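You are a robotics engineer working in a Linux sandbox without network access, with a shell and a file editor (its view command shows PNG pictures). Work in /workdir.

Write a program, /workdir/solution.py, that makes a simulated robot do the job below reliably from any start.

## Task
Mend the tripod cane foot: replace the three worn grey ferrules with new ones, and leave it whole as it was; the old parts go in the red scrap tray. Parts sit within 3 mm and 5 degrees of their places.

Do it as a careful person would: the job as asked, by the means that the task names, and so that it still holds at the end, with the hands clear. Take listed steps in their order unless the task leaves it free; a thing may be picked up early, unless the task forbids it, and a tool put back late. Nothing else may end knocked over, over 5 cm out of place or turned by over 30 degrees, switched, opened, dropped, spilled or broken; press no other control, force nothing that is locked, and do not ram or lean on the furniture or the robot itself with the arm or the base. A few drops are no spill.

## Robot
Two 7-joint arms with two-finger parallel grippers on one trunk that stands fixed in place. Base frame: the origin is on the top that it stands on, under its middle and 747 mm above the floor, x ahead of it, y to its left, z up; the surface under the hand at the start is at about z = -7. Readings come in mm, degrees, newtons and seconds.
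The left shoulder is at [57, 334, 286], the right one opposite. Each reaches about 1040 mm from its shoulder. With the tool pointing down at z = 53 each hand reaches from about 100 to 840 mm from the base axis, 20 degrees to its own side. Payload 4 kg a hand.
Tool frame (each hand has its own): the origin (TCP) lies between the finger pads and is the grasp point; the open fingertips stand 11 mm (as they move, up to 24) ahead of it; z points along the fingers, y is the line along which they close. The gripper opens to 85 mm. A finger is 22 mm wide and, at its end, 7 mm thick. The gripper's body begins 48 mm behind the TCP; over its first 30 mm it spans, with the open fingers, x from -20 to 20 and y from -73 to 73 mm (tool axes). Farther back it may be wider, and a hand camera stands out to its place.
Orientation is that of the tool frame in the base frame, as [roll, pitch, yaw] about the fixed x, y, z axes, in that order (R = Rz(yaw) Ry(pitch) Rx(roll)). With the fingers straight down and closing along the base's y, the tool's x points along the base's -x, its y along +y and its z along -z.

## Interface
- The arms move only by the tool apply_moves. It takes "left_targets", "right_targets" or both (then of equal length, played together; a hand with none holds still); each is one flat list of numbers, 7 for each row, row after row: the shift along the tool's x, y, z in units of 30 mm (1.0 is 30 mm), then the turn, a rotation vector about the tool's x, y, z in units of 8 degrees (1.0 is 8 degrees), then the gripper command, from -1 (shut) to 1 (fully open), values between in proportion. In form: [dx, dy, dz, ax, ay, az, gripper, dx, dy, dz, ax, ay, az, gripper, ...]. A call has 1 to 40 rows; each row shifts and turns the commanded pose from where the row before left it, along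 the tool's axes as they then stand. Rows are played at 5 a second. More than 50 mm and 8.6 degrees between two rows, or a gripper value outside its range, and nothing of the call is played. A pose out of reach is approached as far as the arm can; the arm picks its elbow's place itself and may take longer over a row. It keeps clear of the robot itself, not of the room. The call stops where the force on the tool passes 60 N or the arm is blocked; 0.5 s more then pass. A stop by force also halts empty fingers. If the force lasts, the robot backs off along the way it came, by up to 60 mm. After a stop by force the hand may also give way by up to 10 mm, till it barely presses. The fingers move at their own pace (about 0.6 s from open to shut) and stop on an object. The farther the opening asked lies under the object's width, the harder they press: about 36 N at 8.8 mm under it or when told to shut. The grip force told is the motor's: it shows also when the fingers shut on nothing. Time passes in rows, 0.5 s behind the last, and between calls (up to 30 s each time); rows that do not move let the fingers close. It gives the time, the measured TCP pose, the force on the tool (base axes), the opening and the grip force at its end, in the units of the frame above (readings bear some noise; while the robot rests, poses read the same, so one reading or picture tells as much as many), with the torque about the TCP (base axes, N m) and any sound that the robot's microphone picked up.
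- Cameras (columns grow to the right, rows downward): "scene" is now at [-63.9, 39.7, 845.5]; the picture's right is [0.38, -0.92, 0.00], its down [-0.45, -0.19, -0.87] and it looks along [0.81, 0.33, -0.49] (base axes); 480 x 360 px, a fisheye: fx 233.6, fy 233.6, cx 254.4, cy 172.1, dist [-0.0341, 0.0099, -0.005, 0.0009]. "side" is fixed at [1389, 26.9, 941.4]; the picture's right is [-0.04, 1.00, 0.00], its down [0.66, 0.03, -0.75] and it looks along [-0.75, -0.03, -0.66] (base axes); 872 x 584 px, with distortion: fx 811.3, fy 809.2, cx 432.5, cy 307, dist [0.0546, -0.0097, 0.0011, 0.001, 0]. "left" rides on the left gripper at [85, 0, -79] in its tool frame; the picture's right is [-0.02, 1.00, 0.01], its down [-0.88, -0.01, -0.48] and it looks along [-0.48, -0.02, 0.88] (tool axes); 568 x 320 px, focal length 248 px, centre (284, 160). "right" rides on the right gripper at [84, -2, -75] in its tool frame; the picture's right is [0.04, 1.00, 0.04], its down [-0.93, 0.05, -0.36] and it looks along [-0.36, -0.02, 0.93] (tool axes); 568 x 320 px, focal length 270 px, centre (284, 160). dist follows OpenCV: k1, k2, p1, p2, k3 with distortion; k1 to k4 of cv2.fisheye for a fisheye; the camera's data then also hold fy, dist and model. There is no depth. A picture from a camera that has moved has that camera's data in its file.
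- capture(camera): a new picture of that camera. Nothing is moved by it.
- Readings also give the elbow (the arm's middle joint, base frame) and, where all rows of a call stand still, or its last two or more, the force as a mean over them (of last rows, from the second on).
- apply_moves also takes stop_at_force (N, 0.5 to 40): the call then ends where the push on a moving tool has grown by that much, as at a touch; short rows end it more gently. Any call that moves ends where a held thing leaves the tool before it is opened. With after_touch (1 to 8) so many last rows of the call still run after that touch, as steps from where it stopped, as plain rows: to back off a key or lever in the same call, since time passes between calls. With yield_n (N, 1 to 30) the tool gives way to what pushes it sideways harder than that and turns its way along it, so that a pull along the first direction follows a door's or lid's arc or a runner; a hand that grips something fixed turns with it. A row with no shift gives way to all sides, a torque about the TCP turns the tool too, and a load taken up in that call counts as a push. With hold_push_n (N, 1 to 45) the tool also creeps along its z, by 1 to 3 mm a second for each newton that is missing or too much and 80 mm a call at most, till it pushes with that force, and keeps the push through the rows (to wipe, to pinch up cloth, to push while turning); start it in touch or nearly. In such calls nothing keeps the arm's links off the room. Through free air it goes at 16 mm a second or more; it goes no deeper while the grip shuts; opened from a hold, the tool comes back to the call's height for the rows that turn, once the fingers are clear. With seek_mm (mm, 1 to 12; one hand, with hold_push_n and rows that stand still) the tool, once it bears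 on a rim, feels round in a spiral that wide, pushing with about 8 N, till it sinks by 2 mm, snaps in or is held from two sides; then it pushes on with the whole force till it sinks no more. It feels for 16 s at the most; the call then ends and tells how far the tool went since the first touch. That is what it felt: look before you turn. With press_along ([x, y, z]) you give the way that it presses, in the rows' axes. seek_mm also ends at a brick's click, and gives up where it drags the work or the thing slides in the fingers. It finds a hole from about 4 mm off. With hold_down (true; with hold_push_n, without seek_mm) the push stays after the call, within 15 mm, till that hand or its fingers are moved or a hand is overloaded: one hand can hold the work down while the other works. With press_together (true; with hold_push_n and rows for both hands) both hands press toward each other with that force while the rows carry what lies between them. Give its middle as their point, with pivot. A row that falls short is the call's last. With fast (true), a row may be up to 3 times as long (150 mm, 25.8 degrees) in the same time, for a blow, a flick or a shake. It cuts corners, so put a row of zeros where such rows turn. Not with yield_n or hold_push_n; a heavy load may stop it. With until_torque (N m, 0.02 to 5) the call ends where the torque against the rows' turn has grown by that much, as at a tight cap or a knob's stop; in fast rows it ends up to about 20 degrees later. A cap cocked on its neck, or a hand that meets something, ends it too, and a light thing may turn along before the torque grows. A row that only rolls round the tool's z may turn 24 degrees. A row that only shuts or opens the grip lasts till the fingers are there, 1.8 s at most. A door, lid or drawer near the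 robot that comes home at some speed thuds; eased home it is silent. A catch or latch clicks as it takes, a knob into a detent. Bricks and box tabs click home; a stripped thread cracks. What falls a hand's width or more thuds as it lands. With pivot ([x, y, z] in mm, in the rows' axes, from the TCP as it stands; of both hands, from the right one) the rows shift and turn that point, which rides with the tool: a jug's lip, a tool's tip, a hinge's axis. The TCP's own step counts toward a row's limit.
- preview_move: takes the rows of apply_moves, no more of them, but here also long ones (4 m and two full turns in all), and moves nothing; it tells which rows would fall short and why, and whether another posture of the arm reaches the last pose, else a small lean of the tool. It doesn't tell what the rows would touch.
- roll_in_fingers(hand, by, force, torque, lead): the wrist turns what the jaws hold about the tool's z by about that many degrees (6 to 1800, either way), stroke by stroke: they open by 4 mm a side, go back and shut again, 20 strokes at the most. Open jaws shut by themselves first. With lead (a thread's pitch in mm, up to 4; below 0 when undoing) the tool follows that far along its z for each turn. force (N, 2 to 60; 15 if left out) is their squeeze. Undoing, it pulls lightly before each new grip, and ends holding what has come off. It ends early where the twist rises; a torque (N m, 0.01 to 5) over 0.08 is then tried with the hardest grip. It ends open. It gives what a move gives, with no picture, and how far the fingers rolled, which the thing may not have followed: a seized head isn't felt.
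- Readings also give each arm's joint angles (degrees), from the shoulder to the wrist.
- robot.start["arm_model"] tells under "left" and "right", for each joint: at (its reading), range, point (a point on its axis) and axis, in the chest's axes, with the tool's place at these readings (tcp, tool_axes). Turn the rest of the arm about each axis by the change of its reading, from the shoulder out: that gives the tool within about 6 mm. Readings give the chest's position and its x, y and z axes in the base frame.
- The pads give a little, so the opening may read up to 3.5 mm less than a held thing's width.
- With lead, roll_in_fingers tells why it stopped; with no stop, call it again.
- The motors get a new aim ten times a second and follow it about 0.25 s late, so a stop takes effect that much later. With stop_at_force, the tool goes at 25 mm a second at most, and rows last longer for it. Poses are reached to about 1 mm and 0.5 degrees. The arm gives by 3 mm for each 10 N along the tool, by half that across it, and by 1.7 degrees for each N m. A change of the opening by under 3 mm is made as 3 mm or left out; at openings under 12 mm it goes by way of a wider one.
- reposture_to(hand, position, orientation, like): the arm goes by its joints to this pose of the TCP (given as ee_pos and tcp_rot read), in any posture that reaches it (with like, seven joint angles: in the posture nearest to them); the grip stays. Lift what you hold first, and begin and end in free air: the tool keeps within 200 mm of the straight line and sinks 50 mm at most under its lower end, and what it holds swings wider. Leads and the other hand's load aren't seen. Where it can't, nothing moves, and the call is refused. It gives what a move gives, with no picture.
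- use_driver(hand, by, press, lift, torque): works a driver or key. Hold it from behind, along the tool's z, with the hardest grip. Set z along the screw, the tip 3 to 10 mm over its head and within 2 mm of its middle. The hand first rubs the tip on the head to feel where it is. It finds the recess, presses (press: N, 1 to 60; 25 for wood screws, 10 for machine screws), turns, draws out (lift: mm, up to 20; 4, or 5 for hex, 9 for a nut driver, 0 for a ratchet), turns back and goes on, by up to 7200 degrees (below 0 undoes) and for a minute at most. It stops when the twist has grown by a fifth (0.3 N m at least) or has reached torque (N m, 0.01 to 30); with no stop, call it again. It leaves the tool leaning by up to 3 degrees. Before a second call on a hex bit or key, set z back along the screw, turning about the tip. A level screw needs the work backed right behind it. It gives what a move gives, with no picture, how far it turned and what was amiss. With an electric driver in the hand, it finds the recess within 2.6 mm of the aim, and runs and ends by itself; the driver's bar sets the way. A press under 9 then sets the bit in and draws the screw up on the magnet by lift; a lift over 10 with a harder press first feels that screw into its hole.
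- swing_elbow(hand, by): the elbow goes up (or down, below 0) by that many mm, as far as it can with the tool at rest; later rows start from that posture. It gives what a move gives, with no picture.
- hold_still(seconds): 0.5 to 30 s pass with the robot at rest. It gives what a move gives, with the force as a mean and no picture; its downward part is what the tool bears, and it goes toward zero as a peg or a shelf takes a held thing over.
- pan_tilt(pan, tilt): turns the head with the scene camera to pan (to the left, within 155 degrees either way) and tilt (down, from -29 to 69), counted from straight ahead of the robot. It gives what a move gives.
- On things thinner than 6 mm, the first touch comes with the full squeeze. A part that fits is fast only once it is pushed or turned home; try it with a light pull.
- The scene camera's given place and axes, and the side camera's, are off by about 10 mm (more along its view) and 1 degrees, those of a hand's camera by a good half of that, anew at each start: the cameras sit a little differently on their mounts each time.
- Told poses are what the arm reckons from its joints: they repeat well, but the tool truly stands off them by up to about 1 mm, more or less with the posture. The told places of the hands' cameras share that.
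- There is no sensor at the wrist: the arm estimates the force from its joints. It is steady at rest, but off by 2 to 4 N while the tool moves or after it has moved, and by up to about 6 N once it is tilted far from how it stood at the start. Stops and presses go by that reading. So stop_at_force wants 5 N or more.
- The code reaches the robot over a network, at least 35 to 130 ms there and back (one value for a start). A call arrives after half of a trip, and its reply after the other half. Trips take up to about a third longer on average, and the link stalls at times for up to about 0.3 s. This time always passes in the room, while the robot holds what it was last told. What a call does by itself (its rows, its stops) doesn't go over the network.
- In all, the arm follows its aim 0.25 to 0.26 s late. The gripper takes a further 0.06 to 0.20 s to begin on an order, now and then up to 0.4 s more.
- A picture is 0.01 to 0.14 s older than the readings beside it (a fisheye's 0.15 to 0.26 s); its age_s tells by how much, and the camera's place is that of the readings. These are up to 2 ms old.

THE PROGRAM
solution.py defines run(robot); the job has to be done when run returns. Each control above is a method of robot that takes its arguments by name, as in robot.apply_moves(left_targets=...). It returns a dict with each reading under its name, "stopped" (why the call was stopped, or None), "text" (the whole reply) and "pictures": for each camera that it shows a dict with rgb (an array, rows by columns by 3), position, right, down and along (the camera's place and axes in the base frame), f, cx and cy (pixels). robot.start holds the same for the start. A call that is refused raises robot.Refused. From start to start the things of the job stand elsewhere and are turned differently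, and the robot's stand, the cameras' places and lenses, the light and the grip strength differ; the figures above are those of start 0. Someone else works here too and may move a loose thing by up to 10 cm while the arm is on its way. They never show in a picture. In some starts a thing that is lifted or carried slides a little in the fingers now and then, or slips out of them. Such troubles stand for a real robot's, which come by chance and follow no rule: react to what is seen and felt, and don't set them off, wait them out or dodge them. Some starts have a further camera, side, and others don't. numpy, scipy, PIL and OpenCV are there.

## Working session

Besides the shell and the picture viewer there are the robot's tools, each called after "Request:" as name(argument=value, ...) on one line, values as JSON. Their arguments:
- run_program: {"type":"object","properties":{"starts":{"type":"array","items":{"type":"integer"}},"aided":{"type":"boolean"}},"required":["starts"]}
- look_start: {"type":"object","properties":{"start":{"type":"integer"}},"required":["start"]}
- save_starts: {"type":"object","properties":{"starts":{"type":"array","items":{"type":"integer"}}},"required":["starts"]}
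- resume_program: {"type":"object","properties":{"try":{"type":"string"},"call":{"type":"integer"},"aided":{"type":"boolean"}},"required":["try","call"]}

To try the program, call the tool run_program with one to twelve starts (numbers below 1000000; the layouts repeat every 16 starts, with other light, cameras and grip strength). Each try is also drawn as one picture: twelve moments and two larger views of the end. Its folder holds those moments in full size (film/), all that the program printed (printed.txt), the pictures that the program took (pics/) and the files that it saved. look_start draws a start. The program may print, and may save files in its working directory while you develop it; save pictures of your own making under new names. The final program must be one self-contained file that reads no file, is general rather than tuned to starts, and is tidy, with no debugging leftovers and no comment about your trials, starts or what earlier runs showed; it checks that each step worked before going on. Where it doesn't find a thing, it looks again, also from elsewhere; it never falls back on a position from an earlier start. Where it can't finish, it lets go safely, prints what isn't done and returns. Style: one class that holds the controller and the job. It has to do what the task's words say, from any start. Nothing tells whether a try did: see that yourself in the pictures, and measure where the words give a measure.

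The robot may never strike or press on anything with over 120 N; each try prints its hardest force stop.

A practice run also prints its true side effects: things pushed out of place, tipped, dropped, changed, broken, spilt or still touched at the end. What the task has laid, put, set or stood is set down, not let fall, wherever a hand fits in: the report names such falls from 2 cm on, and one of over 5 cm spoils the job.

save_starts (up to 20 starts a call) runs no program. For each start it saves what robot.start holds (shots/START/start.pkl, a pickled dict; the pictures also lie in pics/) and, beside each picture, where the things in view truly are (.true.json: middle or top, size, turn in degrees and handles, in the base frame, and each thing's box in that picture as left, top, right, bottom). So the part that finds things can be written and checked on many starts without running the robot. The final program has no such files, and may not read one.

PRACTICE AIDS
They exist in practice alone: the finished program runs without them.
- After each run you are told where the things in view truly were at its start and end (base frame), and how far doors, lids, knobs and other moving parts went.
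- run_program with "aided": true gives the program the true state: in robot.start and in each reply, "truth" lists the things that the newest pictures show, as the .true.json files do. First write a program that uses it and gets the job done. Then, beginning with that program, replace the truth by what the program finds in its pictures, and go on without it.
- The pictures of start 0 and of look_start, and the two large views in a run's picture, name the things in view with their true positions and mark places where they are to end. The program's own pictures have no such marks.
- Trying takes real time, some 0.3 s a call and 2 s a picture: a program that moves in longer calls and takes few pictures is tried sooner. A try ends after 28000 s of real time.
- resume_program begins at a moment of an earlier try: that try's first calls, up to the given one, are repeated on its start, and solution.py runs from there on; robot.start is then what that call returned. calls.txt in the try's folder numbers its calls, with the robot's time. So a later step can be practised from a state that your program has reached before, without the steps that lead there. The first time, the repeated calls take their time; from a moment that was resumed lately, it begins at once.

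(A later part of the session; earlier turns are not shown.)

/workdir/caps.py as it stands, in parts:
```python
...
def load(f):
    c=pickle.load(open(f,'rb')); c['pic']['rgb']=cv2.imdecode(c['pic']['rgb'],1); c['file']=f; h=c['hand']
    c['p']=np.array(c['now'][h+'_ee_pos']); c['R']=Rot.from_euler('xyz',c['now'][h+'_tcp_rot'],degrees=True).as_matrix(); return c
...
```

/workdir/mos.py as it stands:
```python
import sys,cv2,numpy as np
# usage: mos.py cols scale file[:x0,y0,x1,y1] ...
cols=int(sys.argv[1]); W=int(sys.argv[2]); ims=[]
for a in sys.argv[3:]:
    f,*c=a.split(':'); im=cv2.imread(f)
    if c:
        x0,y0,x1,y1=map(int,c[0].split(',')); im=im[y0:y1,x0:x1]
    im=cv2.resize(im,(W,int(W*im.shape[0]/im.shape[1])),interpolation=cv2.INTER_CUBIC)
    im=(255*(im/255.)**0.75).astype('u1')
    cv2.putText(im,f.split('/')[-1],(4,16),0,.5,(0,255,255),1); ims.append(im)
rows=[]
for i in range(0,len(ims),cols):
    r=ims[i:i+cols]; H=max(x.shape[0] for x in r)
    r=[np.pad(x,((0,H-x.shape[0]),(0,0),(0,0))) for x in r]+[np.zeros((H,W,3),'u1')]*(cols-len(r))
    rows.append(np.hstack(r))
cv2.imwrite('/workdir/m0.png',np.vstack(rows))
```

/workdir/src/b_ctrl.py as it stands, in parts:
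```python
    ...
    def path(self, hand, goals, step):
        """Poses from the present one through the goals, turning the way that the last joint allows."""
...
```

Request:
run_program(starts=[11209,11211,11213,11215,23456,34567,45678,56789,67890,78901,89012,90123])

```text
start 11209: the program ran to its end; ended at 489 s after 299 calls; force stops 0; side effects: none; picture: runs/033_start11209/film.png
truly, at the start (base frame, mm): new black ferrule middle [733.0, -44.0, 12.0], turned -135.0 degrees; new black ferrule middle [746.0, 70.0, 12.0], turned -83.0 degrees; new black ferrule middle [507.0, 217.0, 22.0], turned 45.0 degrees; worn grey ferrule middle [608.0, -127.0, 92.0], turned 86.0 degrees; worn grey ferrule middle [621.0, 37.0, 92.0], turned 86.0 degrees; worn grey ferrule middle [473.0, -34.0, 92.0], turned 86.0 degrees; scrap top [553.0, -227.0, 8.0], turned 74.0 degrees; muscle stimulator middle [314.0, -387.0, 52.0], turned -4.0 degrees; red scrap tray middle [553.0, -227.0, 19.0], turned 74.0 degrees; tripod cane foot middle [543.0, -39.0, 53.0], turned 86.0 degrees; suction unit middle [574.0, -408.0, 52.0], turned -4.0 degrees; cane repair board middle [567.0, -41.0, 14.0], turned 86.0 degrees; blue shorts middle [592.0, 398.0, 26.0], its own corners (two of the hem, then the upper outer ends) [[643.0, 385.0, -5.0], [645.0, 505.0, -5.0], [538.0, 526.0, -2.0], [501.0, 379.0, -3.0]], the middle of its top edge [580.0, 478.0, -5.0], 19% lying open; electrotherapy board middle [437.0, -487.0, -1.0], turned -4.0 degrees
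truly, at the end (base frame, mm): new black ferrule middle [474.0, -35.0, 92.0], turned -102.0 degrees; new black ferrule middle [621.0, 38.0, 92.0], turned -99.0 degrees; new black ferrule middle [610.0, -126.0, 92.0], turned 32.0 degrees; worn grey ferrule middle [502.0, -223.0, 26.0], turned -170.0 degrees; worn grey ferrule middle [596.0, -252.0, 26.0], turned 101.0 degrees; worn grey ferrule middle [549.0, -238.0, 26.0], turned 40.0 degrees; scrap top [554.0, -227.0, 8.0], turned 74.0 degrees; suction unit middle [574.0, -408.0, 52.0], turned -4.0 degrees; muscle stimulator middle [314.0, -387.0, 52.0], turned -4.0 degrees; blue shorts middle [592.0, 398.0, 26.0], its own corners (two of the hem, then the upper outer ends) [[643.0, 385.0, -5.0], [645.0, 505.0, -5.0], [538.0, 526.0, -2.0], [501.0, 379.0, -3.0]], the middle of its top edge [580.0, 478.0, -5.0], 19% lying open; green lead middle [431.0, -499.0, 6.0]; electrotherapy board middle [437.0, -487.0, -1.0], turned -4.0 degrees; yellow lead middle [425.0, -518.0, 6.0]; red scrap tray middle [554.0, -227.0, 19.0], turned 74.0 degrees; black lead middle [420.0, -541.0, 8.0]; red lead middle [430.0, -578.0, 6.0]
Done: the new ferrules are fitted and the worn ones are in the scrap tray.

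start 11211: the program ran to its end; ended at 549 s after 343 calls; force stops 0; side effects: none; picture: runs/033_start11211/film.png
truly, at the start (base frame, mm): new black ferrule middle [700.0, 115.0, 23.0], turned 144.0 degrees; new black ferrule middle [666.0, 54.0, 23.0], turned 138.0 degrees; new black ferrule middle [428.0, 212.0, 23.0], turned -64.0 degrees; worn grey ferrule middle [590.0, -56.0, 93.0], turned 86.0 degrees; worn grey ferrule middle [601.0, 107.0, 93.0], turned 86.0 degrees; worn grey ferrule middle [454.0, 35.0, 93.0], turned 86.0 degrees; scrap top [506.0, -151.0, 8.0], turned -94.0 degrees; red scrap tray middle [506.0, -151.0, 19.0], turned -94.0 degrees; tripod cane foot middle [525.0, 30.0, 53.0], turned 86.0 degrees; cane repair board middle [549.0, 29.0, 14.0], turned 86.0 degrees; suction unit middle [557.0, -338.0, 53.0], turned -4.0 degrees; muscle stimulator middle [298.0, -319.0, 53.0], turned -4.0 degrees; blue shorts middle [571.0, 468.0, 27.0], its own corners (two of the hem, then the upper outer ends) [[621.0, 456.0, -4.0], [623.0, 575.0, -4.0], [516.0, 596.0, -1.0], [480.0, 449.0, -3.0]], the middle of its top edge [558.0, 548.0, -4.0], 19% lying open; green lead middle [422.0, -416.0, 7.0]
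truly, at the end (base frame, mm): new black ferrule middle [592.0, -55.0, 93.0], turned 122.0 degrees; new black ferrule middle [605.0, 109.0, 93.0], turned 139.0 degrees; new black ferrule middle [457.0, 38.0, 93.0], turned -63.0 degrees; worn grey ferrule middle [561.0, -136.0, 27.0], turned 42.0 degrees; worn grey ferrule middle [461.0, -129.0, 27.0], turned 115.0 degrees; worn grey ferrule middle [506.0, -132.0, 27.0], turned 56.0 degrees; scrap top [505.0, -149.0, 8.0], turned -94.0 degrees; suction unit middle [557.0, -338.0, 53.0], turned -4.0 degrees; green lead middle [422.0, -416.0, 7.0]; electrotherapy board middle [421.0, -418.0, -1.0], turned -4.0 degrees; yellow lead middle [413.0, -456.0, 7.0]; blue shorts middle [571.0, 468.0, 27.0], its own corners (two of the hem, then the upper outer ends) [[621.0, 456.0, -4.0], [623.0, 575.0, -4.0], [516.0, 596.0, -1.0], [480.0, 449.0, -3.0]], the middle of its top edge [558.0, 548.0, -4.0], 19% lying open; muscle stimulator middle [298.0, -319.0, 53.0], turned -4.0 degrees; black lead middle [419.0, -487.0, 13.0]; red lead middle [418.0, -498.0, 7.0]; blue lead middle [413.0, -541.0, 7.0]
Done: the new ferrules are fitted and the worn ones are in the scrap tray.

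start 11213: the program ran to its end; ended at 568 s after 352 calls; force stops 0; side effects: none; picture: runs/033_start11213/film.png
truly, at the start (base frame, mm): new black ferrule middle [616.0, -100.0, 23.0], turned 174.0 degrees; new black ferrule middle [595.0, 44.0, 23.0], turned -70.0 degrees; new black ferrule middle [343.0, 171.0, 23.0], turned 108.0 degrees; worn grey ferrule middle [548.0, -79.0, 93.0], turned 98.0 degrees; worn grey ferrule middle [525.0, 83.0, 93.0], turned 98.0 degrees; worn grey ferrule middle [396.0, -18.0, 93.0], turned 98.0 degrees; scrap top [488.0, -196.0, 8.0], turned -85.0 degrees; tripod cane foot middle [466.0, -8.0, 53.0], turned 98.0 degrees; red scrap tray middle [488.0, -196.0, 19.0], turned -85.0 degrees; muscle stimulator middle [318.0, -397.0, 53.0], turned 8.0 degrees; suction unit middle [575.0, -361.0, 53.0], turned 8.0 degrees; blue shorts middle [419.0, 430.0, 27.0], its own corners (two of the hem, then the upper outer ends) [[471.0, 428.0, -4.0], [448.0, 546.0, -4.0], [339.0, 543.0, -1.0], [334.0, 392.0, -3.0]], the middle of its top edge [390.0, 505.0, -4.0], 19% lying open; cane repair board middle [490.0, -4.0, 14.0], turned 98.0 degrees
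truly, at the end (base frame, mm): new black ferrule middle [549.0, -80.0, 93.0], turned 143.0 degrees; new black ferrule middle [527.0, 83.0, 93.0], turned -12.0 degrees; new black ferrule middle [397.0, -18.0, 93.0], turned 92.0 degrees; worn grey ferrule middle [535.0, -174.0, 27.0], turned 10.0 degrees; worn grey ferrule middle [437.0, -184.0, 27.0], turned 129.0 degrees; worn grey ferrule middle [488.0, -180.0, 27.0], turned 159.0 degrees; scrap top [489.0, -196.0, 8.0], turned -85.0 degrees; suction unit middle [575.0, -361.0, 53.0], turned 8.0 degrees; blue shorts middle [419.0, 430.0, 27.0], its own corners (two of the hem, then the upper outer ends) [[471.0, 428.0, -4.0], [448.0, 546.0, -4.0], [339.0, 543.0, -1.0], [334.0, 392.0, -3.0]], the middle of its top edge [390.0, 505.0, -4.0], 19% lying open; muscle stimulator middle [318.0, -397.0, 53.0], turned 8.0 degrees; green lead middle [458.0, -484.0, 8.0]; electrotherapy board middle [459.0, -468.0, -1.0], turned 8.0 degrees; yellow lead middle [475.0, -511.0, 7.0]; red scrap tray middle [489.0, -196.0, 19.0], turned -85.0 degrees; black lead middle [475.0, -550.0, 8.0]; red lead middle [472.0, -559.0, 7.0]
Setback: a new ferrule is not where it was
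Done: the new ferrules are fitted and the worn ones are in the scrap tray.

start 11215: the program ran to its end; ended at 526 s after 329 calls; force stops 0; side effects: none; picture: runs/033_start11215/film.png
truly, at the start (base frame, mm): new black ferrule middle [601.0, -47.0, 20.0], turned -123.0 degrees; new black ferrule middle [415.0, 205.0, 20.0], turned -48.0 degrees; new black ferrule middle [544.0, 250.0, 20.0], turned 101.0 degrees; worn grey ferrule middle [520.0, -90.0, 90.0], turned 99.0 degrees; worn grey ferrule middle [494.0, 72.0, 90.0], turned 99.0 degrees; worn grey ferrule middle [366.0, -31.0, 90.0], turned 99.0 degrees; scrap top [472.0, -205.0, 5.0], turned -71.0 degrees; blue shorts middle [382.0, 417.0, 24.0], its own corners (two of the hem, then the upper outer ends) [[434.0, 416.0, -7.0], [409.0, 533.0, -7.0], [300.0, 529.0, -4.0], [298.0, 377.0, -6.0]], the middle of its top edge [352.0, 492.0, -7.0], 19% lying open; tripod cane foot middle [436.0, -20.0, 50.0], turned 99.0 degrees; red scrap tray middle [472.0, -205.0, 16.0], turned -71.0 degrees; suction unit middle [552.0, -371.0, 50.0], turned 9.0 degrees; cane repair board middle [460.0, -16.0, 11.0], turned 99.0 degrees; muscle stimulator middle [295.0, -412.0, 50.0], turned 9.0 degrees
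truly, at the end (base frame, mm): new black ferrule middle [496.0, 72.0, 90.0], turned -121.0 degrees; new black ferrule middle [516.0, -91.0, 90.0], turned -64.0 degrees; new black ferrule middle [365.0, -27.0, 90.0], turned 57.0 degrees; worn grey ferrule middle [522.0, -203.0, 24.0], turned 55.0 degrees; worn grey ferrule middle [422.0, -206.0, 24.0], turned -140.0 degrees; worn grey ferrule middle [468.0, -192.0, 24.0], turned -171.0 degrees; scrap top [472.0, -204.0, 5.0], turned -71.0 degrees; suction unit middle [552.0, -371.0, 50.0], turned 9.0 degrees; blue shorts middle [382.0, 417.0, 24.0], its own corners (two of the hem, then the upper outer ends) [[434.0, 416.0, -7.0], [409.0, 533.0, -7.0], [300.0, 529.0, -4.0], [298.0, 377.0, -6.0]], the middle of its top edge [352.0, 492.0, -7.0], 19% lying open; muscle stimulator middle [295.0, -412.0, 50.0], turned 9.0 degrees; green lead middle [429.0, -493.0, 6.0]; electrotherapy board middle [438.0, -480.0, -4.0], turned 9.0 degrees; yellow lead middle [436.0, -510.0, 6.0]; green plug middle [598.0, -450.0, 8.0], turned 81.0 degrees; red scrap tray middle [472.0, -204.0, 16.0], turned -71.0 degrees; yellow plug middle [632.0, -432.0, 9.0], turned 27.0 degrees
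Done: the new ferrules are fitted and the worn ones are in the scrap tray.

start 23456: the program ran to its end; ended at 482 s after 313 calls; force stops 0; side effects: none; picture: runs/033_start23456/film.png
truly, at the start (base frame, mm): new black ferrule middle [698.0, 190.0, 21.0], turned -128.0 degrees; new black ferrule middle [708.0, 73.0, 21.0], turned 115.0 degrees; new black ferrule middle [504.0, 135.0, 21.0], turned 67.0 degrees; worn grey ferrule middle [617.0, -87.0, 91.0], turned 92.0 degrees; worn grey ferrule middle [612.0, 77.0, 91.0], turned 92.0 degrees; worn grey ferrule middle [473.0, -9.0, 91.0], turned 92.0 degrees; scrap top [607.0, -198.0, 7.0], turned -97.0 degrees; tripod cane foot middle [543.0, -7.0, 52.0], turned 92.0 degrees; red scrap tray middle [607.0, -198.0, 18.0], turned -97.0 degrees; cane repair board middle [568.0, -6.0, 13.0], turned 92.0 degrees; muscle stimulator middle [353.0, -378.0, 51.0], turned 2.0 degrees; suction unit middle [613.0, -370.0, 51.0], turned 2.0 degrees; blue shorts middle [546.0, 433.0, 25.0], its own corners (two of the hem, then the upper outer ends) [[597.0, 426.0, -6.0], [587.0, 545.0, -6.0], [478.0, 555.0, -2.0], [457.0, 405.0, -4.0]], the middle of its top edge [525.0, 511.0, -6.0], 19% lying open
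truly, at the end (base frame, mm): new black ferrule middle [616.0, -87.0, 91.0], turned -143.0 degrees; new black ferrule middle [615.0, 77.0, 91.0], turned 88.0 degrees; new black ferrule middle [473.0, -6.0, 91.0], turned 50.0 degrees; worn grey ferrule middle [654.0, -188.0, 25.0], turned 45.0 degrees; worn grey ferrule middle [556.0, -206.0, 25.0], turned 135.0 degrees; worn grey ferrule middle [606.0, -181.0, 25.0], turned 16.0 degrees; scrap top [608.0, -197.0, 7.0], turned -97.0 degrees; muscle stimulator middle [353.0, -378.0, 51.0], turned 2.0 degrees; blue shorts middle [546.0, 433.0, 25.0], its own corners (two of the hem, then the upper outer ends) [[597.0, 426.0, -6.0], [587.0, 545.0, -6.0], [478.0, 555.0, -2.0], [457.0, 405.0, -4.0]], the middle of its top edge [525.0, 511.0, -6.0], 19% lying open; suction unit middle [613.0, -370.0, 51.0], turned 2.0 degrees; electrotherapy board middle [486.0, -464.0, -2.0], turned 2.0 degrees; yellow lead middle [487.0, -503.0, 5.0]; black lead middle [478.0, -519.0, 8.0]; green lead middle [479.0, -522.0, 9.0]; red lead middle [488.0, -544.0, 5.0]; green plug middle [284.0, -459.0, 10.0], turned 26.0 degrees
Done: the new ferrules are fitted and the worn ones are in the scrap tray.

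start 34567: the program ran to its end; ended at 531 s after 331 calls; force stops 0; side effects: none; picture: runs/033_start34567/film.png
truly, at the start (base frame, mm): new black ferrule middle [612.0, -37.0, 24.0], turned 96.0 degrees; new black ferrule middle [485.0, 184.0, 24.0], turned -114.0 degrees; new black ferrule middle [377.0, 142.0, 24.0], turned 83.0 degrees; worn grey ferrule middle [550.0, -130.0, 94.0], turned 95.0 degrees; worn grey ferrule middle [535.0, 34.0, 94.0], turned 95.0 degrees; worn grey ferrule middle [401.0, -61.0, 94.0], turned 95.0 degrees; scrap top [486.0, -230.0, 9.0], turned -83.0 degrees; tripod cane foot middle [472.0, -55.0, 54.0], turned 95.0 degrees; red scrap tray middle [486.0, -230.0, 20.0], turned -83.0 degrees; cane repair board middle [496.0, -52.0, 15.0], turned 95.0 degrees; muscle stimulator middle [304.0, -436.0, 54.0], turned 5.0 degrees; suction unit middle [563.0, -413.0, 54.0], turned 5.0 degrees; blue shorts middle [447.0, 385.0, 28.0], its own corners (two of the hem, then the upper outer ends) [[498.0, 381.0, -4.0], [481.0, 499.0, -4.0], [372.0, 502.0, 0.0], [360.0, 351.0, -2.0]], the middle of its top edge [421.0, 461.0, -4.0], 19% lying open
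truly, at the end (base frame, mm): new black ferrule middle [538.0, 32.0, 94.0], turned 95.0 degrees; new black ferrule middle [401.0, -59.0, 94.0], turned -114.0 degrees; new black ferrule middle [548.0, -132.0, 94.0], turned 51.0 degrees; worn grey ferrule middle [532.0, -236.0, 28.0], turned -177.0 degrees; worn grey ferrule middle [435.0, -218.0, 28.0], turned 124.0 degrees; worn grey ferrule middle [481.0, -213.0, 28.0], turned 6.0 degrees; scrap top [486.0, -230.0, 9.0], turned -83.0 degrees; suction unit middle [563.0, -413.0, 54.0], turned 5.0 degrees; blue shorts middle [447.0, 385.0, 28.0], its own corners (two of the hem, then the upper outer ends) [[498.0, 381.0, -4.0], [481.0, 499.0, -4.0], [372.0, 502.0, 0.0], [360.0, 351.0, -2.0]], the middle of its top edge [421.0, 461.0, -4.0], 19% lying open; muscle stimulator middle [304.0, -436.0, 54.0], turned 5.0 degrees; red scrap tray middle [486.0, -230.0, 20.0], turned -83.0 degrees; green lead middle [447.0, -524.0, 8.0]; electrotherapy board middle [442.0, -514.0, 0.0], turned 5.0 degrees; yellow lead middle [449.0, -549.0, 8.0]; black lead middle [442.0, -579.0, 8.0]; green plug middle [670.0, -492.0, 12.0], turned -82.0 degrees
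Done: the new ferrules are fitted and the worn ones are in the scrap tray.

start 45678: the program ran to its end; ended at 508 s after 315 calls; force stops 0; side effects: none; picture: runs/033_start45678/film.png
truly, at the start (base frame, mm): new black ferrule middle [672.0, 157.0, 22.0], turned -28.0 degrees; new black ferrule middle [563.0, 81.0, 22.0], turned 160.0 degrees; new black ferrule middle [416.0, 32.0, 22.0], turned -126.0 degrees; worn grey ferrule middle [586.0, -142.0, 92.0], turned 85.0 degrees; worn grey ferrule middle [601.0, 22.0, 92.0], turned 85.0 degrees; worn grey ferrule middle [452.0, -47.0, 92.0], turned 85.0 degrees; scrap top [515.0, -234.0, 8.0], turned -108.0 degrees; tripod cane foot middle [523.0, -54.0, 53.0], turned 85.0 degrees; red scrap tray middle [515.0, -234.0, 19.0], turned -108.0 degrees; cane repair board middle [547.0, -56.0, 14.0], turned 85.0 degrees; muscle stimulator middle [289.0, -398.0, 52.0], turned -5.0 degrees; suction unit middle [548.0, -422.0, 52.0], turned -5.0 degrees; blue shorts middle [578.0, 383.0, 26.0], its own corners (two of the hem, then the upper outer ends) [[628.0, 370.0, -5.0], [632.0, 489.0, -5.0], [526.0, 512.0, -1.0], [487.0, 366.0, -3.0]], the middle of its top edge [567.0, 463.0, -5.0], 19% lying open
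truly, at the end (base frame, mm): new black ferrule middle [603.0, 20.0, 92.0], turned -28.0 degrees; new black ferrule middle [585.0, -143.0, 92.0], turned 160.0 degrees; new black ferrule middle [453.0, -45.0, 92.0], turned -126.0 degrees; worn grey ferrule middle [465.0, -230.0, 26.0], turned -171.0 degrees; worn grey ferrule middle [556.0, -258.0, 26.0], turned 114.0 degrees; worn grey ferrule middle [510.0, -244.0, 26.0], turned 39.0 degrees; scrap top [515.0, -234.0, 8.0], turned -108.0 degrees; suction unit middle [548.0, -422.0, 52.0], turned -5.0 degrees; blue shorts middle [578.0, 383.0, 26.0], its own corners (two of the hem, then the upper outer ends) [[628.0, 370.0, -5.0], [632.0, 489.0, -5.0], [526.0, 512.0, -1.0], [487.0, 366.0, -3.0]], the middle of its top edge [567.0, 463.0, -5.0], 19% lying open; muscle stimulator middle [289.0, -398.0, 52.0], turned -5.0 degrees; red scrap tray middle [515.0, -234.0, 19.0], turned -108.0 degrees; electrotherapy board middle [410.0, -500.0, -1.0], turned -5.0 degrees; yellow lead middle [406.0, -539.0, 6.0]; black lead middle [399.0, -548.0, 8.0]; green lead middle [409.0, -568.0, 9.0]; green plug middle [622.0, -530.0, 11.0], turned -83.0 degrees
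Done: the new ferrules are fitted and the worn ones are in the scrap tray.

start 56789: the program ran to its end; ended at 630 s after 391 calls; force stops 0; side effects: none; picture: runs/033_start56789/film.png
truly, at the start (base frame, mm): new black ferrule middle [598.0, 95.0, 19.0], turned 74.0 degrees; new black ferrule middle [539.0, 182.0, 19.0], turned 41.0 degrees; new black ferrule middle [355.0, 7.0, 19.0], turned 116.0 degrees; worn grey ferrule middle [621.0, -61.0, 89.0], turned 121.0 degrees; worn grey ferrule middle [537.0, 80.0, 89.0], turned 121.0 degrees; worn grey ferrule middle [457.0, -63.0, 89.0], turned 121.0 degrees; scrap top [629.0, -181.0, 5.0], turned 134.0 degrees; blue shorts middle [306.0, 359.0, 24.0], its own corners (two of the hem, then the upper outer ends) [[354.0, 378.0, -8.0], [288.0, 477.0, -8.0], [188.0, 433.0, -4.0], [242.0, 291.0, -6.0]], the middle of its top edge [250.0, 417.0, -8.0], 19% lying open; muscle stimulator middle [531.0, -443.0, 49.0], turned 31.0 degrees; red scrap tray middle [629.0, -181.0, 16.0], turned 134.0 degrees; tripod cane foot middle [518.0, -27.0, 50.0], turned 121.0 degrees; cane repair board middle [539.0, -14.0, 11.0], turned 121.0 degrees; suction unit middle [755.0, -310.0, 49.0], turned 31.0 degrees; electrotherapy board middle [689.0, -454.0, -4.0], turned 31.0 degrees
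truly, at the end (base frame, mm): new black ferrule middle [539.0, 80.0, 89.0], turned 102.0 degrees; new black ferrule middle [623.0, -61.0, 89.0], turned 44.0 degrees; new black ferrule middle [459.0, -62.0, 89.0], turned 90.0 degrees; worn grey ferrule middle [675.0, -156.0, 23.0], turned 105.0 degrees; worn grey ferrule middle [586.0, -204.0, 23.0], turned 147.0 degrees; worn grey ferrule middle [628.0, -176.0, 23.0], turned 56.0 degrees; scrap top [630.0, -180.0, 5.0], turned 134.0 degrees; muscle stimulator middle [531.0, -443.0, 49.0], turned 31.0 degrees; blue shorts middle [306.0, 359.0, 24.0], its own corners (two of the hem, then the upper outer ends) [[354.0, 378.0, -8.0], [288.0, 477.0, -8.0], [188.0, 433.0, -4.0], [242.0, 291.0, -6.0]], the middle of its top edge [250.0, 417.0, -8.0], 19% lying open; yellow plug middle [506.0, -598.0, 8.0], turned 115.0 degrees; electrotherapy board middle [689.0, -454.0, -4.0], turned 31.0 degrees; red scrap tray middle [630.0, -180.0, 16.0], turned 134.0 degrees; yellow lead middle [694.0, -482.0, 4.0]; suction unit middle [755.0, -310.0, 49.0], turned 31.0 degrees; black plug middle [522.0, -622.0, 8.0], turned -58.0 degrees; green lead middle [710.0, -488.0, 7.0]
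Setback: the tray is not where it was
Setback: the tray is not where it was
Done: the new ferrules are fitted and the worn ones are in the scrap tray.

start 67890: the program ran to its end; ended at 598 s after 366 calls; force stops 0; side effects: none; picture: runs/033_start67890/film.png
truly, at the start (base frame, mm): new black ferrule middle [591.0, 38.0, 22.0], turned -86.0 degrees; new black ferrule middle [612.0, 143.0, 22.0], turned -34.0 degrees; new black ferrule middle [522.0, 208.0, 22.0], turned -110.0 degrees; worn grey ferrule middle [546.0, -115.0, 92.0], turned 94.0 degrees; worn grey ferrule middle [534.0, 48.0, 92.0], turned 94.0 degrees; worn grey ferrule middle [398.0, -43.0, 92.0], turned 94.0 degrees; scrap top [487.0, -210.0, 8.0], turned -93.0 degrees; tripod cane foot middle [469.0, -38.0, 53.0], turned 94.0 degrees; red scrap tray middle [487.0, -210.0, 19.0], turned -93.0 degrees; cane repair board middle [493.0, -37.0, 14.0], turned 94.0 degrees; blue shorts middle [453.0, 401.0, 27.0], its own corners (two of the hem, then the upper outer ends) [[504.0, 396.0, -5.0], [489.0, 515.0, -5.0], [380.0, 520.0, -1.0], [365.0, 369.0, -3.0]], the middle of its top edge [429.0, 478.0, -5.0], 19% lying open; suction unit middle [554.0, -398.0, 52.0], turned 4.0 degrees; muscle stimulator middle [294.0, -417.0, 52.0], turned 4.0 degrees
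truly, at the end (base frame, mm): new black ferrule middle [535.0, 48.0, 92.0], turned 155.0 degrees; new black ferrule middle [547.0, -115.0, 92.0], turned -49.0 degrees; new black ferrule middle [399.0, -44.0, 92.0], turned -100.0 degrees; worn grey ferrule middle [537.0, -224.0, 26.0], turned 162.0 degrees; worn grey ferrule middle [442.0, -191.0, 26.0], turned 109.0 degrees; worn grey ferrule middle [488.0, -220.0, 26.0], turned 54.0 degrees; scrap top [487.0, -210.0, 8.0], turned -93.0 degrees; suction unit middle [554.0, -398.0, 52.0], turned 4.0 degrees; blue shorts middle [450.0, 394.0, 20.0], its own corners (two of the hem, then the upper outer ends) [[504.0, 394.0, -5.0], [488.0, 515.0, -5.0], [381.0, 520.0, -2.0], [365.0, 369.0, -4.0]], the middle of its top edge [429.0, 477.0, -5.0], 19% lying open; muscle stimulator middle [294.0, -417.0, 52.0], turned 4.0 degrees; green lead middle [436.0, -504.0, 7.0]; electrotherapy board middle [430.0, -497.0, -1.0], turned 4.0 degrees; red scrap tray middle [487.0, -210.0, 19.0], turned -93.0 degrees; yellow lead middle [420.0, -532.0, 7.0]; black lead middle [429.0, -580.0, 9.0]; green plug middle [662.0, -480.0, 11.0], turned -81.0 degrees
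Setback: stopped in row 9 (left hand): the held thing left the tool; the commanded pose is now the measured one
Done: the new ferrules are fitted and the worn ones are in the scrap tray.

start 78901: the program ran to its end; ended at 575 s after 350 calls; force stops 0; side effects: none; picture: runs/033_start78901/film.png
truly, at the start (base frame, mm): new black ferrule middle [598.0, 95.0, 19.0], turned 74.0 degrees; new black ferrule middle [539.0, 182.0, 19.0], turned 41.0 degrees; new black ferrule middle [355.0, 7.0, 19.0], turned 116.0 degrees; worn grey ferrule middle [621.0, -61.0, 89.0], turned 121.0 degrees; worn grey ferrule middle [537.0, 80.0, 89.0], turned 121.0 degrees; worn grey ferrule middle [457.0, -63.0, 89.0], turned 121.0 degrees; scrap top [629.0, -181.0, 5.0], turned 134.0 degrees; red scrap tray middle [629.0, -181.0, 16.0], turned 134.0 degrees; tripod cane foot middle [518.0, -27.0, 50.0], turned 121.0 degrees; muscle stimulator middle [531.0, -443.0, 49.0], turned 31.0 degrees; cane repair board middle [539.0, -14.0, 11.0], turned 121.0 degrees; suction unit middle [755.0, -310.0, 49.0], turned 31.0 degrees; blue shorts middle [306.0, 359.0, 24.0], its own corners (two of the hem, then the upper outer ends) [[354.0, 378.0, -8.0], [288.0, 477.0, -8.0], [188.0, 433.0, -4.0], [242.0, 291.0, -6.0]], the middle of its top edge [250.0, 417.0, -8.0], 19% lying open; electrotherapy board middle [689.0, -454.0, -4.0], turned 31.0 degrees; yellow lead middle [695.0, -482.0, 4.0]; green lead middle [708.0, -488.0, 6.0]
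truly, at the end (base frame, mm): new black ferrule middle [535.0, 80.0, 89.0], turned 103.0 degrees; new black ferrule middle [623.0, -58.0, 89.0], turned 58.0 degrees; new black ferrule middle [459.0, -66.0, 89.0], turned 96.0 degrees; worn grey ferrule middle [673.0, -153.0, 23.0], turned 108.0 degrees; worn grey ferrule middle [605.0, -220.0, 23.0], turned 168.0 degrees; worn grey ferrule middle [618.0, -165.0, 23.0], turned 31.0 degrees; scrap top [629.0, -181.0, 5.0], turned 134.0 degrees; muscle stimulator middle [531.0, -443.0, 49.0], turned 31.0 degrees; blue shorts middle [306.0, 359.0, 24.0], its own corners (two of the hem, then the upper outer ends) [[354.0, 378.0, -8.0], [288.0, 477.0, -8.0], [188.0, 433.0, -4.0], [242.0, 291.0, -6.0]], the middle of its top edge [250.0, 417.0, -8.0], 19% lying open; yellow plug middle [506.0, -598.0, 8.0], turned 115.0 degrees; red scrap tray middle [629.0, -181.0, 16.0], turned 134.0 degrees; electrotherapy board middle [689.0, -454.0, -4.0], turned 31.0 degrees; yellow lead middle [695.0, -482.0, 4.0]; suction unit middle [755.0, -310.0, 49.0], turned 31.0 degrees; black plug middle [522.0, -622.0, 8.0], turned -58.0 degrees; green lead middle [708.0, -488.0, 6.0]
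Setback: a new ferrule is not where it was
Done: the new ferrules are fitted and the worn ones are in the scrap tray.

start 89012: the program ran to its end; ended at 554 s after 343 calls; force stops 0; side effects: none; picture: runs/033_start89012/film.png
truly, at the start (base frame, mm): new black ferrule middle [582.0, 155.0, 19.0], turned 71.0 degrees; new black ferrule middle [501.0, 149.0, 19.0], turned 170.0 degrees; new black ferrule middle [385.0, 163.0, 19.0], turned 114.0 degrees; worn grey ferrule middle [533.0, -90.0, 89.0], turned 102.0 degrees; worn grey ferrule middle [499.0, 70.0, 89.0], turned 102.0 degrees; worn grey ferrule middle [377.0, -39.0, 89.0], turned 102.0 degrees; scrap top [487.0, -188.0, 4.0], turned -86.0 degrees; tripod cane foot middle [446.0, -25.0, 49.0], turned 102.0 degrees; blue shorts middle [370.0, 408.0, 23.0], its own corners (two of the hem, then the upper outer ends) [[422.0, 411.0, -8.0], [390.0, 526.0, -8.0], [282.0, 516.0, -5.0], [288.0, 365.0, -7.0]], the middle of its top edge [336.0, 481.0, -8.0], 19% lying open; red scrap tray middle [487.0, -188.0, 15.0], turned -86.0 degrees; cane repair board middle [470.0, -20.0, 10.0], turned 102.0 degrees; muscle stimulator middle [326.0, -424.0, 49.0], turned 12.0 degrees
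truly, at the end (base frame, mm): new black ferrule middle [379.0, -42.0, 89.0], turned 14.0 degrees; new black ferrule middle [535.0, -91.0, 89.0], turned 171.0 degrees; new black ferrule middle [499.0, 69.0, 89.0], turned 86.0 degrees; worn grey ferrule middle [536.0, -196.0, 23.0], turned 43.0 degrees; worn grey ferrule middle [438.0, -174.0, 23.0], turned 133.0 degrees; worn grey ferrule middle [487.0, -174.0, 23.0], turned 177.0 degrees; scrap top [489.0, -188.0, 4.0], turned -86.0 degrees; suction unit middle [580.0, -370.0, 49.0], turned 12.0 degrees; blue shorts middle [370.0, 408.0, 23.0], its own corners (two of the hem, then the upper outer ends) [[422.0, 411.0, -8.0], [390.0, 526.0, -8.0], [282.0, 516.0, -5.0], [288.0, 365.0, -7.0]], the middle of its top edge [336.0, 481.0, -8.0], 19% lying open; muscle stimulator middle [326.0, -424.0, 49.0], turned 12.0 degrees; green lead middle [472.0, -486.0, 3.0]; yellow lead middle [483.0, -499.0, 4.0]; electrotherapy board middle [471.0, -485.0, -5.0], turned 12.0 degrees; black lead middle [474.0, -538.0, 3.0]; red scrap tray middle [489.0, -188.0, 15.0], turned -86.0 degrees; red lead middle [480.0, -568.0, 3.0]
Done: the new ferrules are fitted and the worn ones are in the scrap tray.

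start 90123: the program ran to its end; ended at 574 s after 365 calls; force stops 0; side effects: none; picture: runs/033_start90123/film.png
truly, at the start (base frame, mm): new black ferrule middle [700.0, 115.0, 23.0], turned 144.0 degrees; new black ferrule middle [666.0, 54.0, 23.0], turned 138.0 degrees; new black ferrule middle [428.0, 212.0, 23.0], turned -64.0 degrees; worn grey ferrule middle [590.0, -56.0, 93.0], turned 86.0 degrees; worn grey ferrule middle [601.0, 107.0, 93.0], turned 86.0 degrees; worn grey ferrule middle [454.0, 36.0, 93.0], turned 86.0 degrees; scrap top [506.0, -151.0, 8.0], turned -94.0 degrees; red scrap tray middle [506.0, -151.0, 19.0], turned -94.0 degrees; tripod cane foot middle [525.0, 31.0, 53.0], turned 86.0 degrees; cane repair board middle [549.0, 29.0, 14.0], turned 86.0 degrees; suction unit middle [558.0, -338.0, 53.0], turned -4.0 degrees; muscle stimulator middle [298.0, -319.0, 53.0], turned -4.0 degrees; blue shorts middle [571.0, 468.0, 27.0], its own corners (two of the hem, then the upper outer ends) [[621.0, 456.0, -4.0], [623.0, 575.0, -4.0], [516.0, 596.0, -1.0], [480.0, 449.0, -3.0]], the middle of its top edge [558.0, 548.0, -4.0], 19% lying open; green lead middle [422.0, -416.0, 7.0]; electrotherapy board middle [421.0, -418.0, -1.0], turned -4.0 degrees; yellow lead middle [409.0, -455.0, 7.0]
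truly, at the end (base frame, mm): new black ferrule middle [586.0, -59.0, 93.0], turned 111.0 degrees; new black ferrule middle [607.0, 103.0, 93.0], turned 152.0 degrees; new black ferrule middle [456.0, 40.0, 93.0], turned -58.0 degrees; worn grey ferrule middle [546.0, -138.0, 27.0], turned 40.0 degrees; worn grey ferrule middle [459.0, -131.0, 27.0], turned 113.0 degrees; worn grey ferrule middle [506.0, -135.0, 27.0], turned 55.0 degrees; scrap top [507.0, -151.0, 8.0], turned -94.0 degrees; suction unit middle [558.0, -338.0, 53.0], turned -4.0 degrees; green lead middle [422.0, -416.0, 7.0]; electrotherapy board middle [421.0, -418.0, -1.0], turned -4.0 degrees; blue shorts middle [571.0, 468.0, 27.0], its own corners (two of the hem, then the upper outer ends) [[621.0, 456.0, -4.0], [623.0, 575.0, -4.0], [516.0, 596.0, -1.0], [480.0, 449.0, -3.0]], the middle of its top edge [558.0, 548.0, -4.0], 19% lying open; yellow lead middle [409.0, -455.0, 7.0]; muscle stimulator middle [298.0, -319.0, 53.0], turned -4.0 degrees; black lead middle [419.0, -487.0, 13.0]; red lead middle [419.0, -498.0, 7.0]; blue lead middle [413.0, -540.0, 7.0]
Done: the new ferrules are fitted and the worn ones are in the scrap tray.
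```

```bash
cd /workdir/src; cat > t17.py <<'E'
import glob,pickle,numpy as np,sys
sys.path.insert(0,'/workdir')
np.set_printoptions(suppress=True,precision=1,linewidth=200)
for run in sorted(glob.glob('/workdir/runs/023*')):
    last=None; out=[]; pw=''
    for f in sorted(glob.glob(run+'/cap_*.pkl')):
        d=pickle.load(open(f,'rb')); s=d['state']
        if s.get('spot_offset') is None: continue
        cur=np.r_[s['hub'][:2],s['yaw']]
        if last is None: last=first=cur
        if np.abs(cur-last).max()>0.01:
            tag='P' if 'press_home' in pw else 'U' if 'pull_off' in pw else 'F' if 'fetch' in pw else 'S'
            out.append('%s%.1f,%.1f,%.1f'%(tag,*(cur-last)))
        last=cur; pw=d['where']
    print(run[-4:],' '.join(out),'| total',cur-first)
E
python3 t17.py; cd ../runs/033_start56789; ls pics | grep png | tr '\n' ' '
```

```text
4800 U0.0,-0.1,-0.0 F0.5,-0.4,-0.2 P-0.4,0.1,0.2 U0.6,-0.1,0.1 F0.5,0.2,-0.0 P-0.4,-0.3,0.4 U-0.1,0.0,0.1 F-0.1,0.4,-0.1 S0.1,-0.1,0.0 F-0.2,-0.0,-0.0 P-0.3,0.8,-0.5 | total [ 0.3  0.5 -0.2]
4801 U0.0,-0.1,0.0 F0.1,0.2,-0.0 P-0.6,0.3,-0.9 U0.8,0.3,-0.1 F-0.3,-0.5,-0.4 P-0.1,-0.3,-0.0 U-0.2,0.2,0.1 F-0.7,0.2,0.6 P-0.1,0.0,-0.0 | total [-0.9  0.2 -0.8]
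4802 U0.2,0.3,0.0 F-0.2,0.1,-0.6 S-0.3,-0.1,0.0 F-0.0,-0.6,-0.0 P-0.0,0.7,0.0 U0.0,-1.3,-1.2 F1.3,0.6,0.8 P-0.3,-0.4,-0.3 U0.5,0.6,-0.3 F0.4,-0.6,-1.0 S-4.0,-32.6,-19.5 S0.1,-0.0,-0.0 S-0.0,-0.0,0.0 F4.3,32.3,19.5 P-0.2,0.2,0.2 | total [ 1.8 -0.6 -2.3]
4803 U0.1,-0.5,0.0 F0.4,1.9,-0.9 P0.2,-0.3,-0.2 U-0.0,-0.9,-1.3 F0.6,0.1,0.1 S-0.3,0.2,-0.1 F0.3,0.0,0.1 P0.1,-0.1,-0.1 U-0.1,0.1,-0.1 F1.1,0.2,-0.8 P0.1,-0.3,-0.2 | total [ 2.3  0.5 -3.4]
4804 U0.2,-0.3,0.0 F0.6,1.1,-0.6 P-0.7,-0.1,-0.5 U0.5,-0.3,-0.4 F0.2,0.1,0.5 P0.1,0.1,0.3 U0.0,0.2,0.1 F-0.8,-0.6,0.6 P0.5,0.7,0.3 | total [0.7 1.  0.5]
4805 U0.1,-0.0,-0.0 F0.7,0.8,-0.6 P-0.6,-0.0,0.4 U0.5,0.2,-0.3 F-1.2,-0.2,0.2 P1.2,-0.6,-0.0 U-0.0,-0.0,-0.1 F-0.3,-1.2,-0.6 P-0.1,0.3,0.1 | total [ 0.1 -0.8 -0.9]
4806 U0.1,-0.0,-0.0 F0.2,-0.2,-0.3 P0.1,0.2,0.2 U0.5,-0.4,-0.1 F0.2,0.5,0.8 P-0.3,-0.3,0.5 U0.2,0.5,0.2 F0.4,-0.9,-0.3 P-0.7,1.2,-1.1 | total [ 0.8  0.6 -0.2]
4807 U-0.1,0.0,-0.0 F0.8,0.6,0.0 P-0.4,0.3,-0.3 U0.4,0.2,0.0 F0.2,-0.0,0.5 P-0.3,-0.1,0.2 U0.3,0.0,0.0 F-0.2,0.1,-0.6 P0.0,-0.2,-0.6 | total [ 0.6  0.9 -0.6]
4809 U-0.1,0.3,0.0 F0.3,-1.3,-0.1 P-0.3,0.3,0.4 U0.4,-0.4,-0.1 F1.1,0.8,0.0 P-0.1,-0.1,0.2 U0.2,0.5,-0.0 F1.1,-0.5,-0.5 P0.1,0.4,-0.1 | total [ 2.7  0.1 -0.1]
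4811 U0.1,0.0,-0.0 F0.3,1.0,-0.1 P-0.0,-0.2,0.1 U0.1,0.3,-0.0 F0.7,0.1,0.4 P-0.3,-0.1,-0.1 U0.2,-0.1,0.0 F-0.4,-0.1,0.0 P0.0,-0.2,-0.2 | total [ 0.7  0.6 -0.1]
4813 U0.2,0.1,-0.0 F0.5,0.2,-0.1 S0.1,-0.0,-0.0 F-0.1,0.3,-0.0 P0.0,-0.2,0.0 U0.2,0.2,-0.0 F-0.3,0.4,1.0 P0.3,-0.3,0.2 U0.1,0.3,0.0 F0.3,-0.6,-0.5 P-0.2,0.0,-0.2 | total [1.1 0.4 0.5]
4815 U0.0,0.1,0.0 F0.9,-0.5,0.3 P0.2,0.4,-0.0 U0.2,0.3,0.1 F-0.4,-0.4,0.5 P0.1,0.1,-0.1 U0.4,-0.1,0.1 F-0.1,0.2,-0.8 P0.3,-0.3,-0.2 S-0.3,0.2,0.1 | total [ 1.2 -0.1 -0.1]
000_left.png 000_right.png 000_scene.png 000_side.png 001_left.png 002_right.png 008_left.png 012_left.png 014_left.png 017_left.png 022_left.png 029_right.png 034_right.png 036_right.png 041_right.png 044_right.png 046_right.png 053_right.png 067_left.png 083_right.png 086_right.png 113_right.png 124_right.png 126_right.png 128_right.png 135_right.png 137_right.png 139_right.png 148_right.png 158_left.png 160_left.png 187_left.png 195_right.png 197_right.png 218_right.png 221_right.png 223_right.png 231_left.png 233_left.png 238_right.png 240_right.png 243_left.png 245_left.png 247_left.png 254_left.png 256_left.png 258_left.png 267_left.png 275_right.png 277_right.png 304_right.png 315_left.png 317_left.png 339_left.png 343_left.png 345_left.png 353_left.png 355_left.png 358_right.png 361_right.png 364_left.png 367_left.png 369_left.png 375_left.png 377_left.png 380_left.png 391_right.png 403_left.png 405_left.png 430_left.png 432_left.png 436_right.png 438_right.png 
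```

View /workdir/runs/033_start67890/film.png

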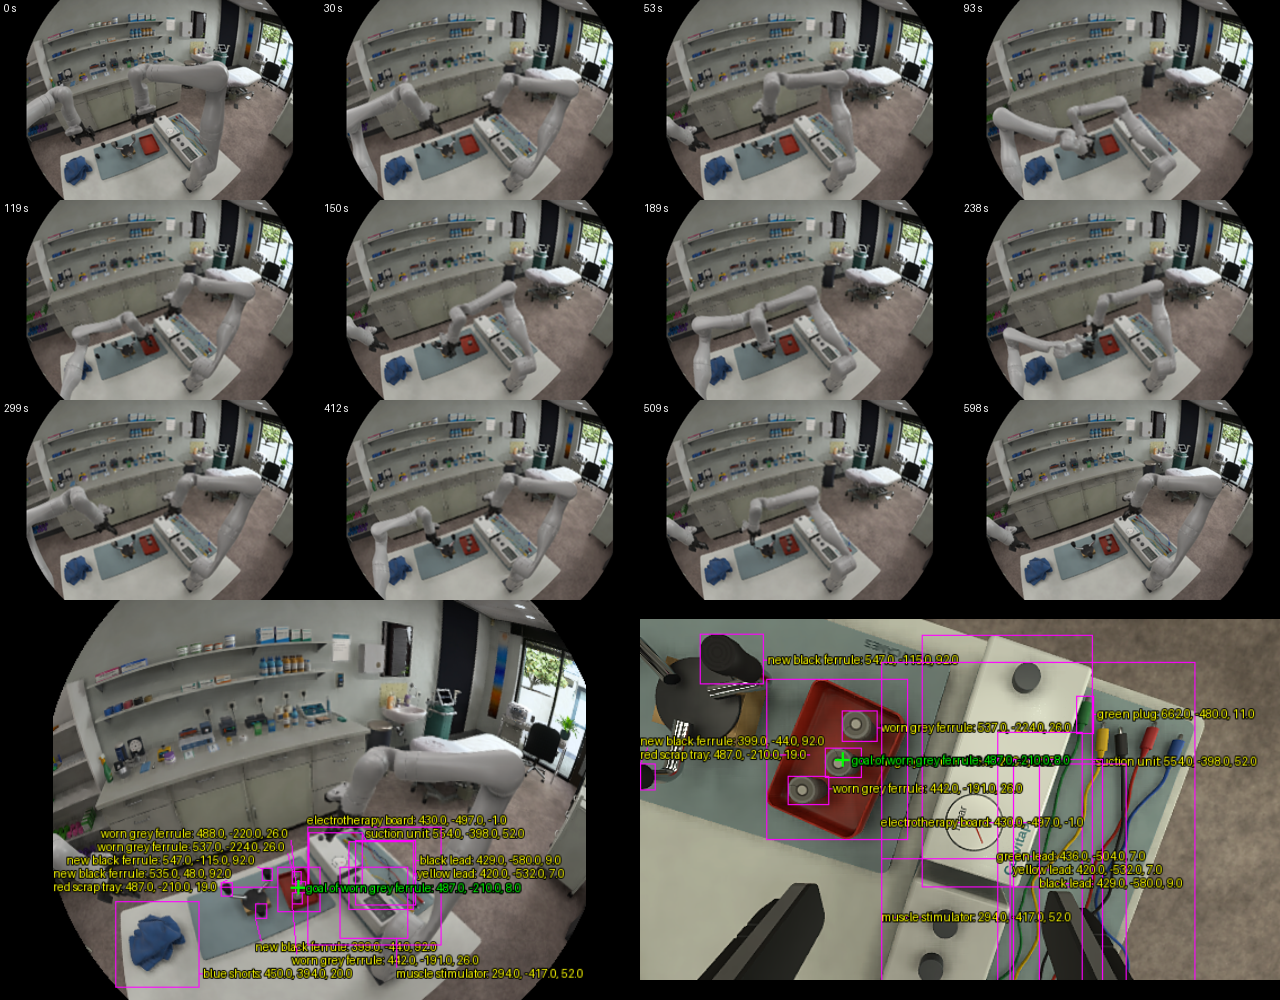

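```bash
cd /workdir; ls runs/033_start67890/pics | grep png | tr '\n' ' '; python3 - <<'E'
import json,glob
for f in sorted(glob.glob('/workdir/runs/033_start67890/pics/*_left.json')):
    c=json.load(open(f)); 
    if c['position'][1]>150: print(f[-13:],c['position'],c['along'])
E
python3 mos.py 3 520 runs/033_start56789/pics/{113,124,126,128,218,221,223,339,345}_*.png
```

```text
000_left.png 000_right.png 000_scene.png 000_side.png 001_left.png 002_right.png 008_left.png 012_left.png 015_left.png 017_left.png 022_left.png 029_right.png 033_right.png 037_right.png 039_right.png 044_right.png 056_left.png 058_left.png 078_left.png 087_right.png 089_right.png 092_right.png 099_right.png 101_right.png 103_right.png 112_right.png 127_left.png 129_left.png 153_left.png 162_right.png 164_right.png 181_right.png 191_left.png 193_left.png 195_left.png 202_left.png 204_left.png 206_left.png 215_left.png 223_right.png 226_right.png 251_right.png 259_left.png 261_left.png 278_left.png 284_left.png 286_left.png 288_left.png 295_left.png 298_left.png 301_left.png 303_left.png 307_right.png 310_right.png 316_left.png 318_left.png 325_left.png 340_right.png 342_right.png 344_right.png 350_right.png 352_right.png 354_right.png 363_right.png 375_left.png 377_left.png 400_left.png 402_left.png 406_right.png 409_right.png 000_left.json [347.4, 183.5, 393.0] [0.4678, 0.0135, -0.8837]
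001_left.json [347.3, 183.4, 393.1] [0.4674, 0.0134, -0.8839]
316_left.json [609.6, 335.0, 179.2] [-0.8395, -0.4234, -0.3405]
318_left.json [574.6, 322.9, 71.5] [-0.8269, -0.441, -0.3488]
325_left.json [582.6, 315.6, 84.4] [-0.8555, -0.3826, -0.3489]
```

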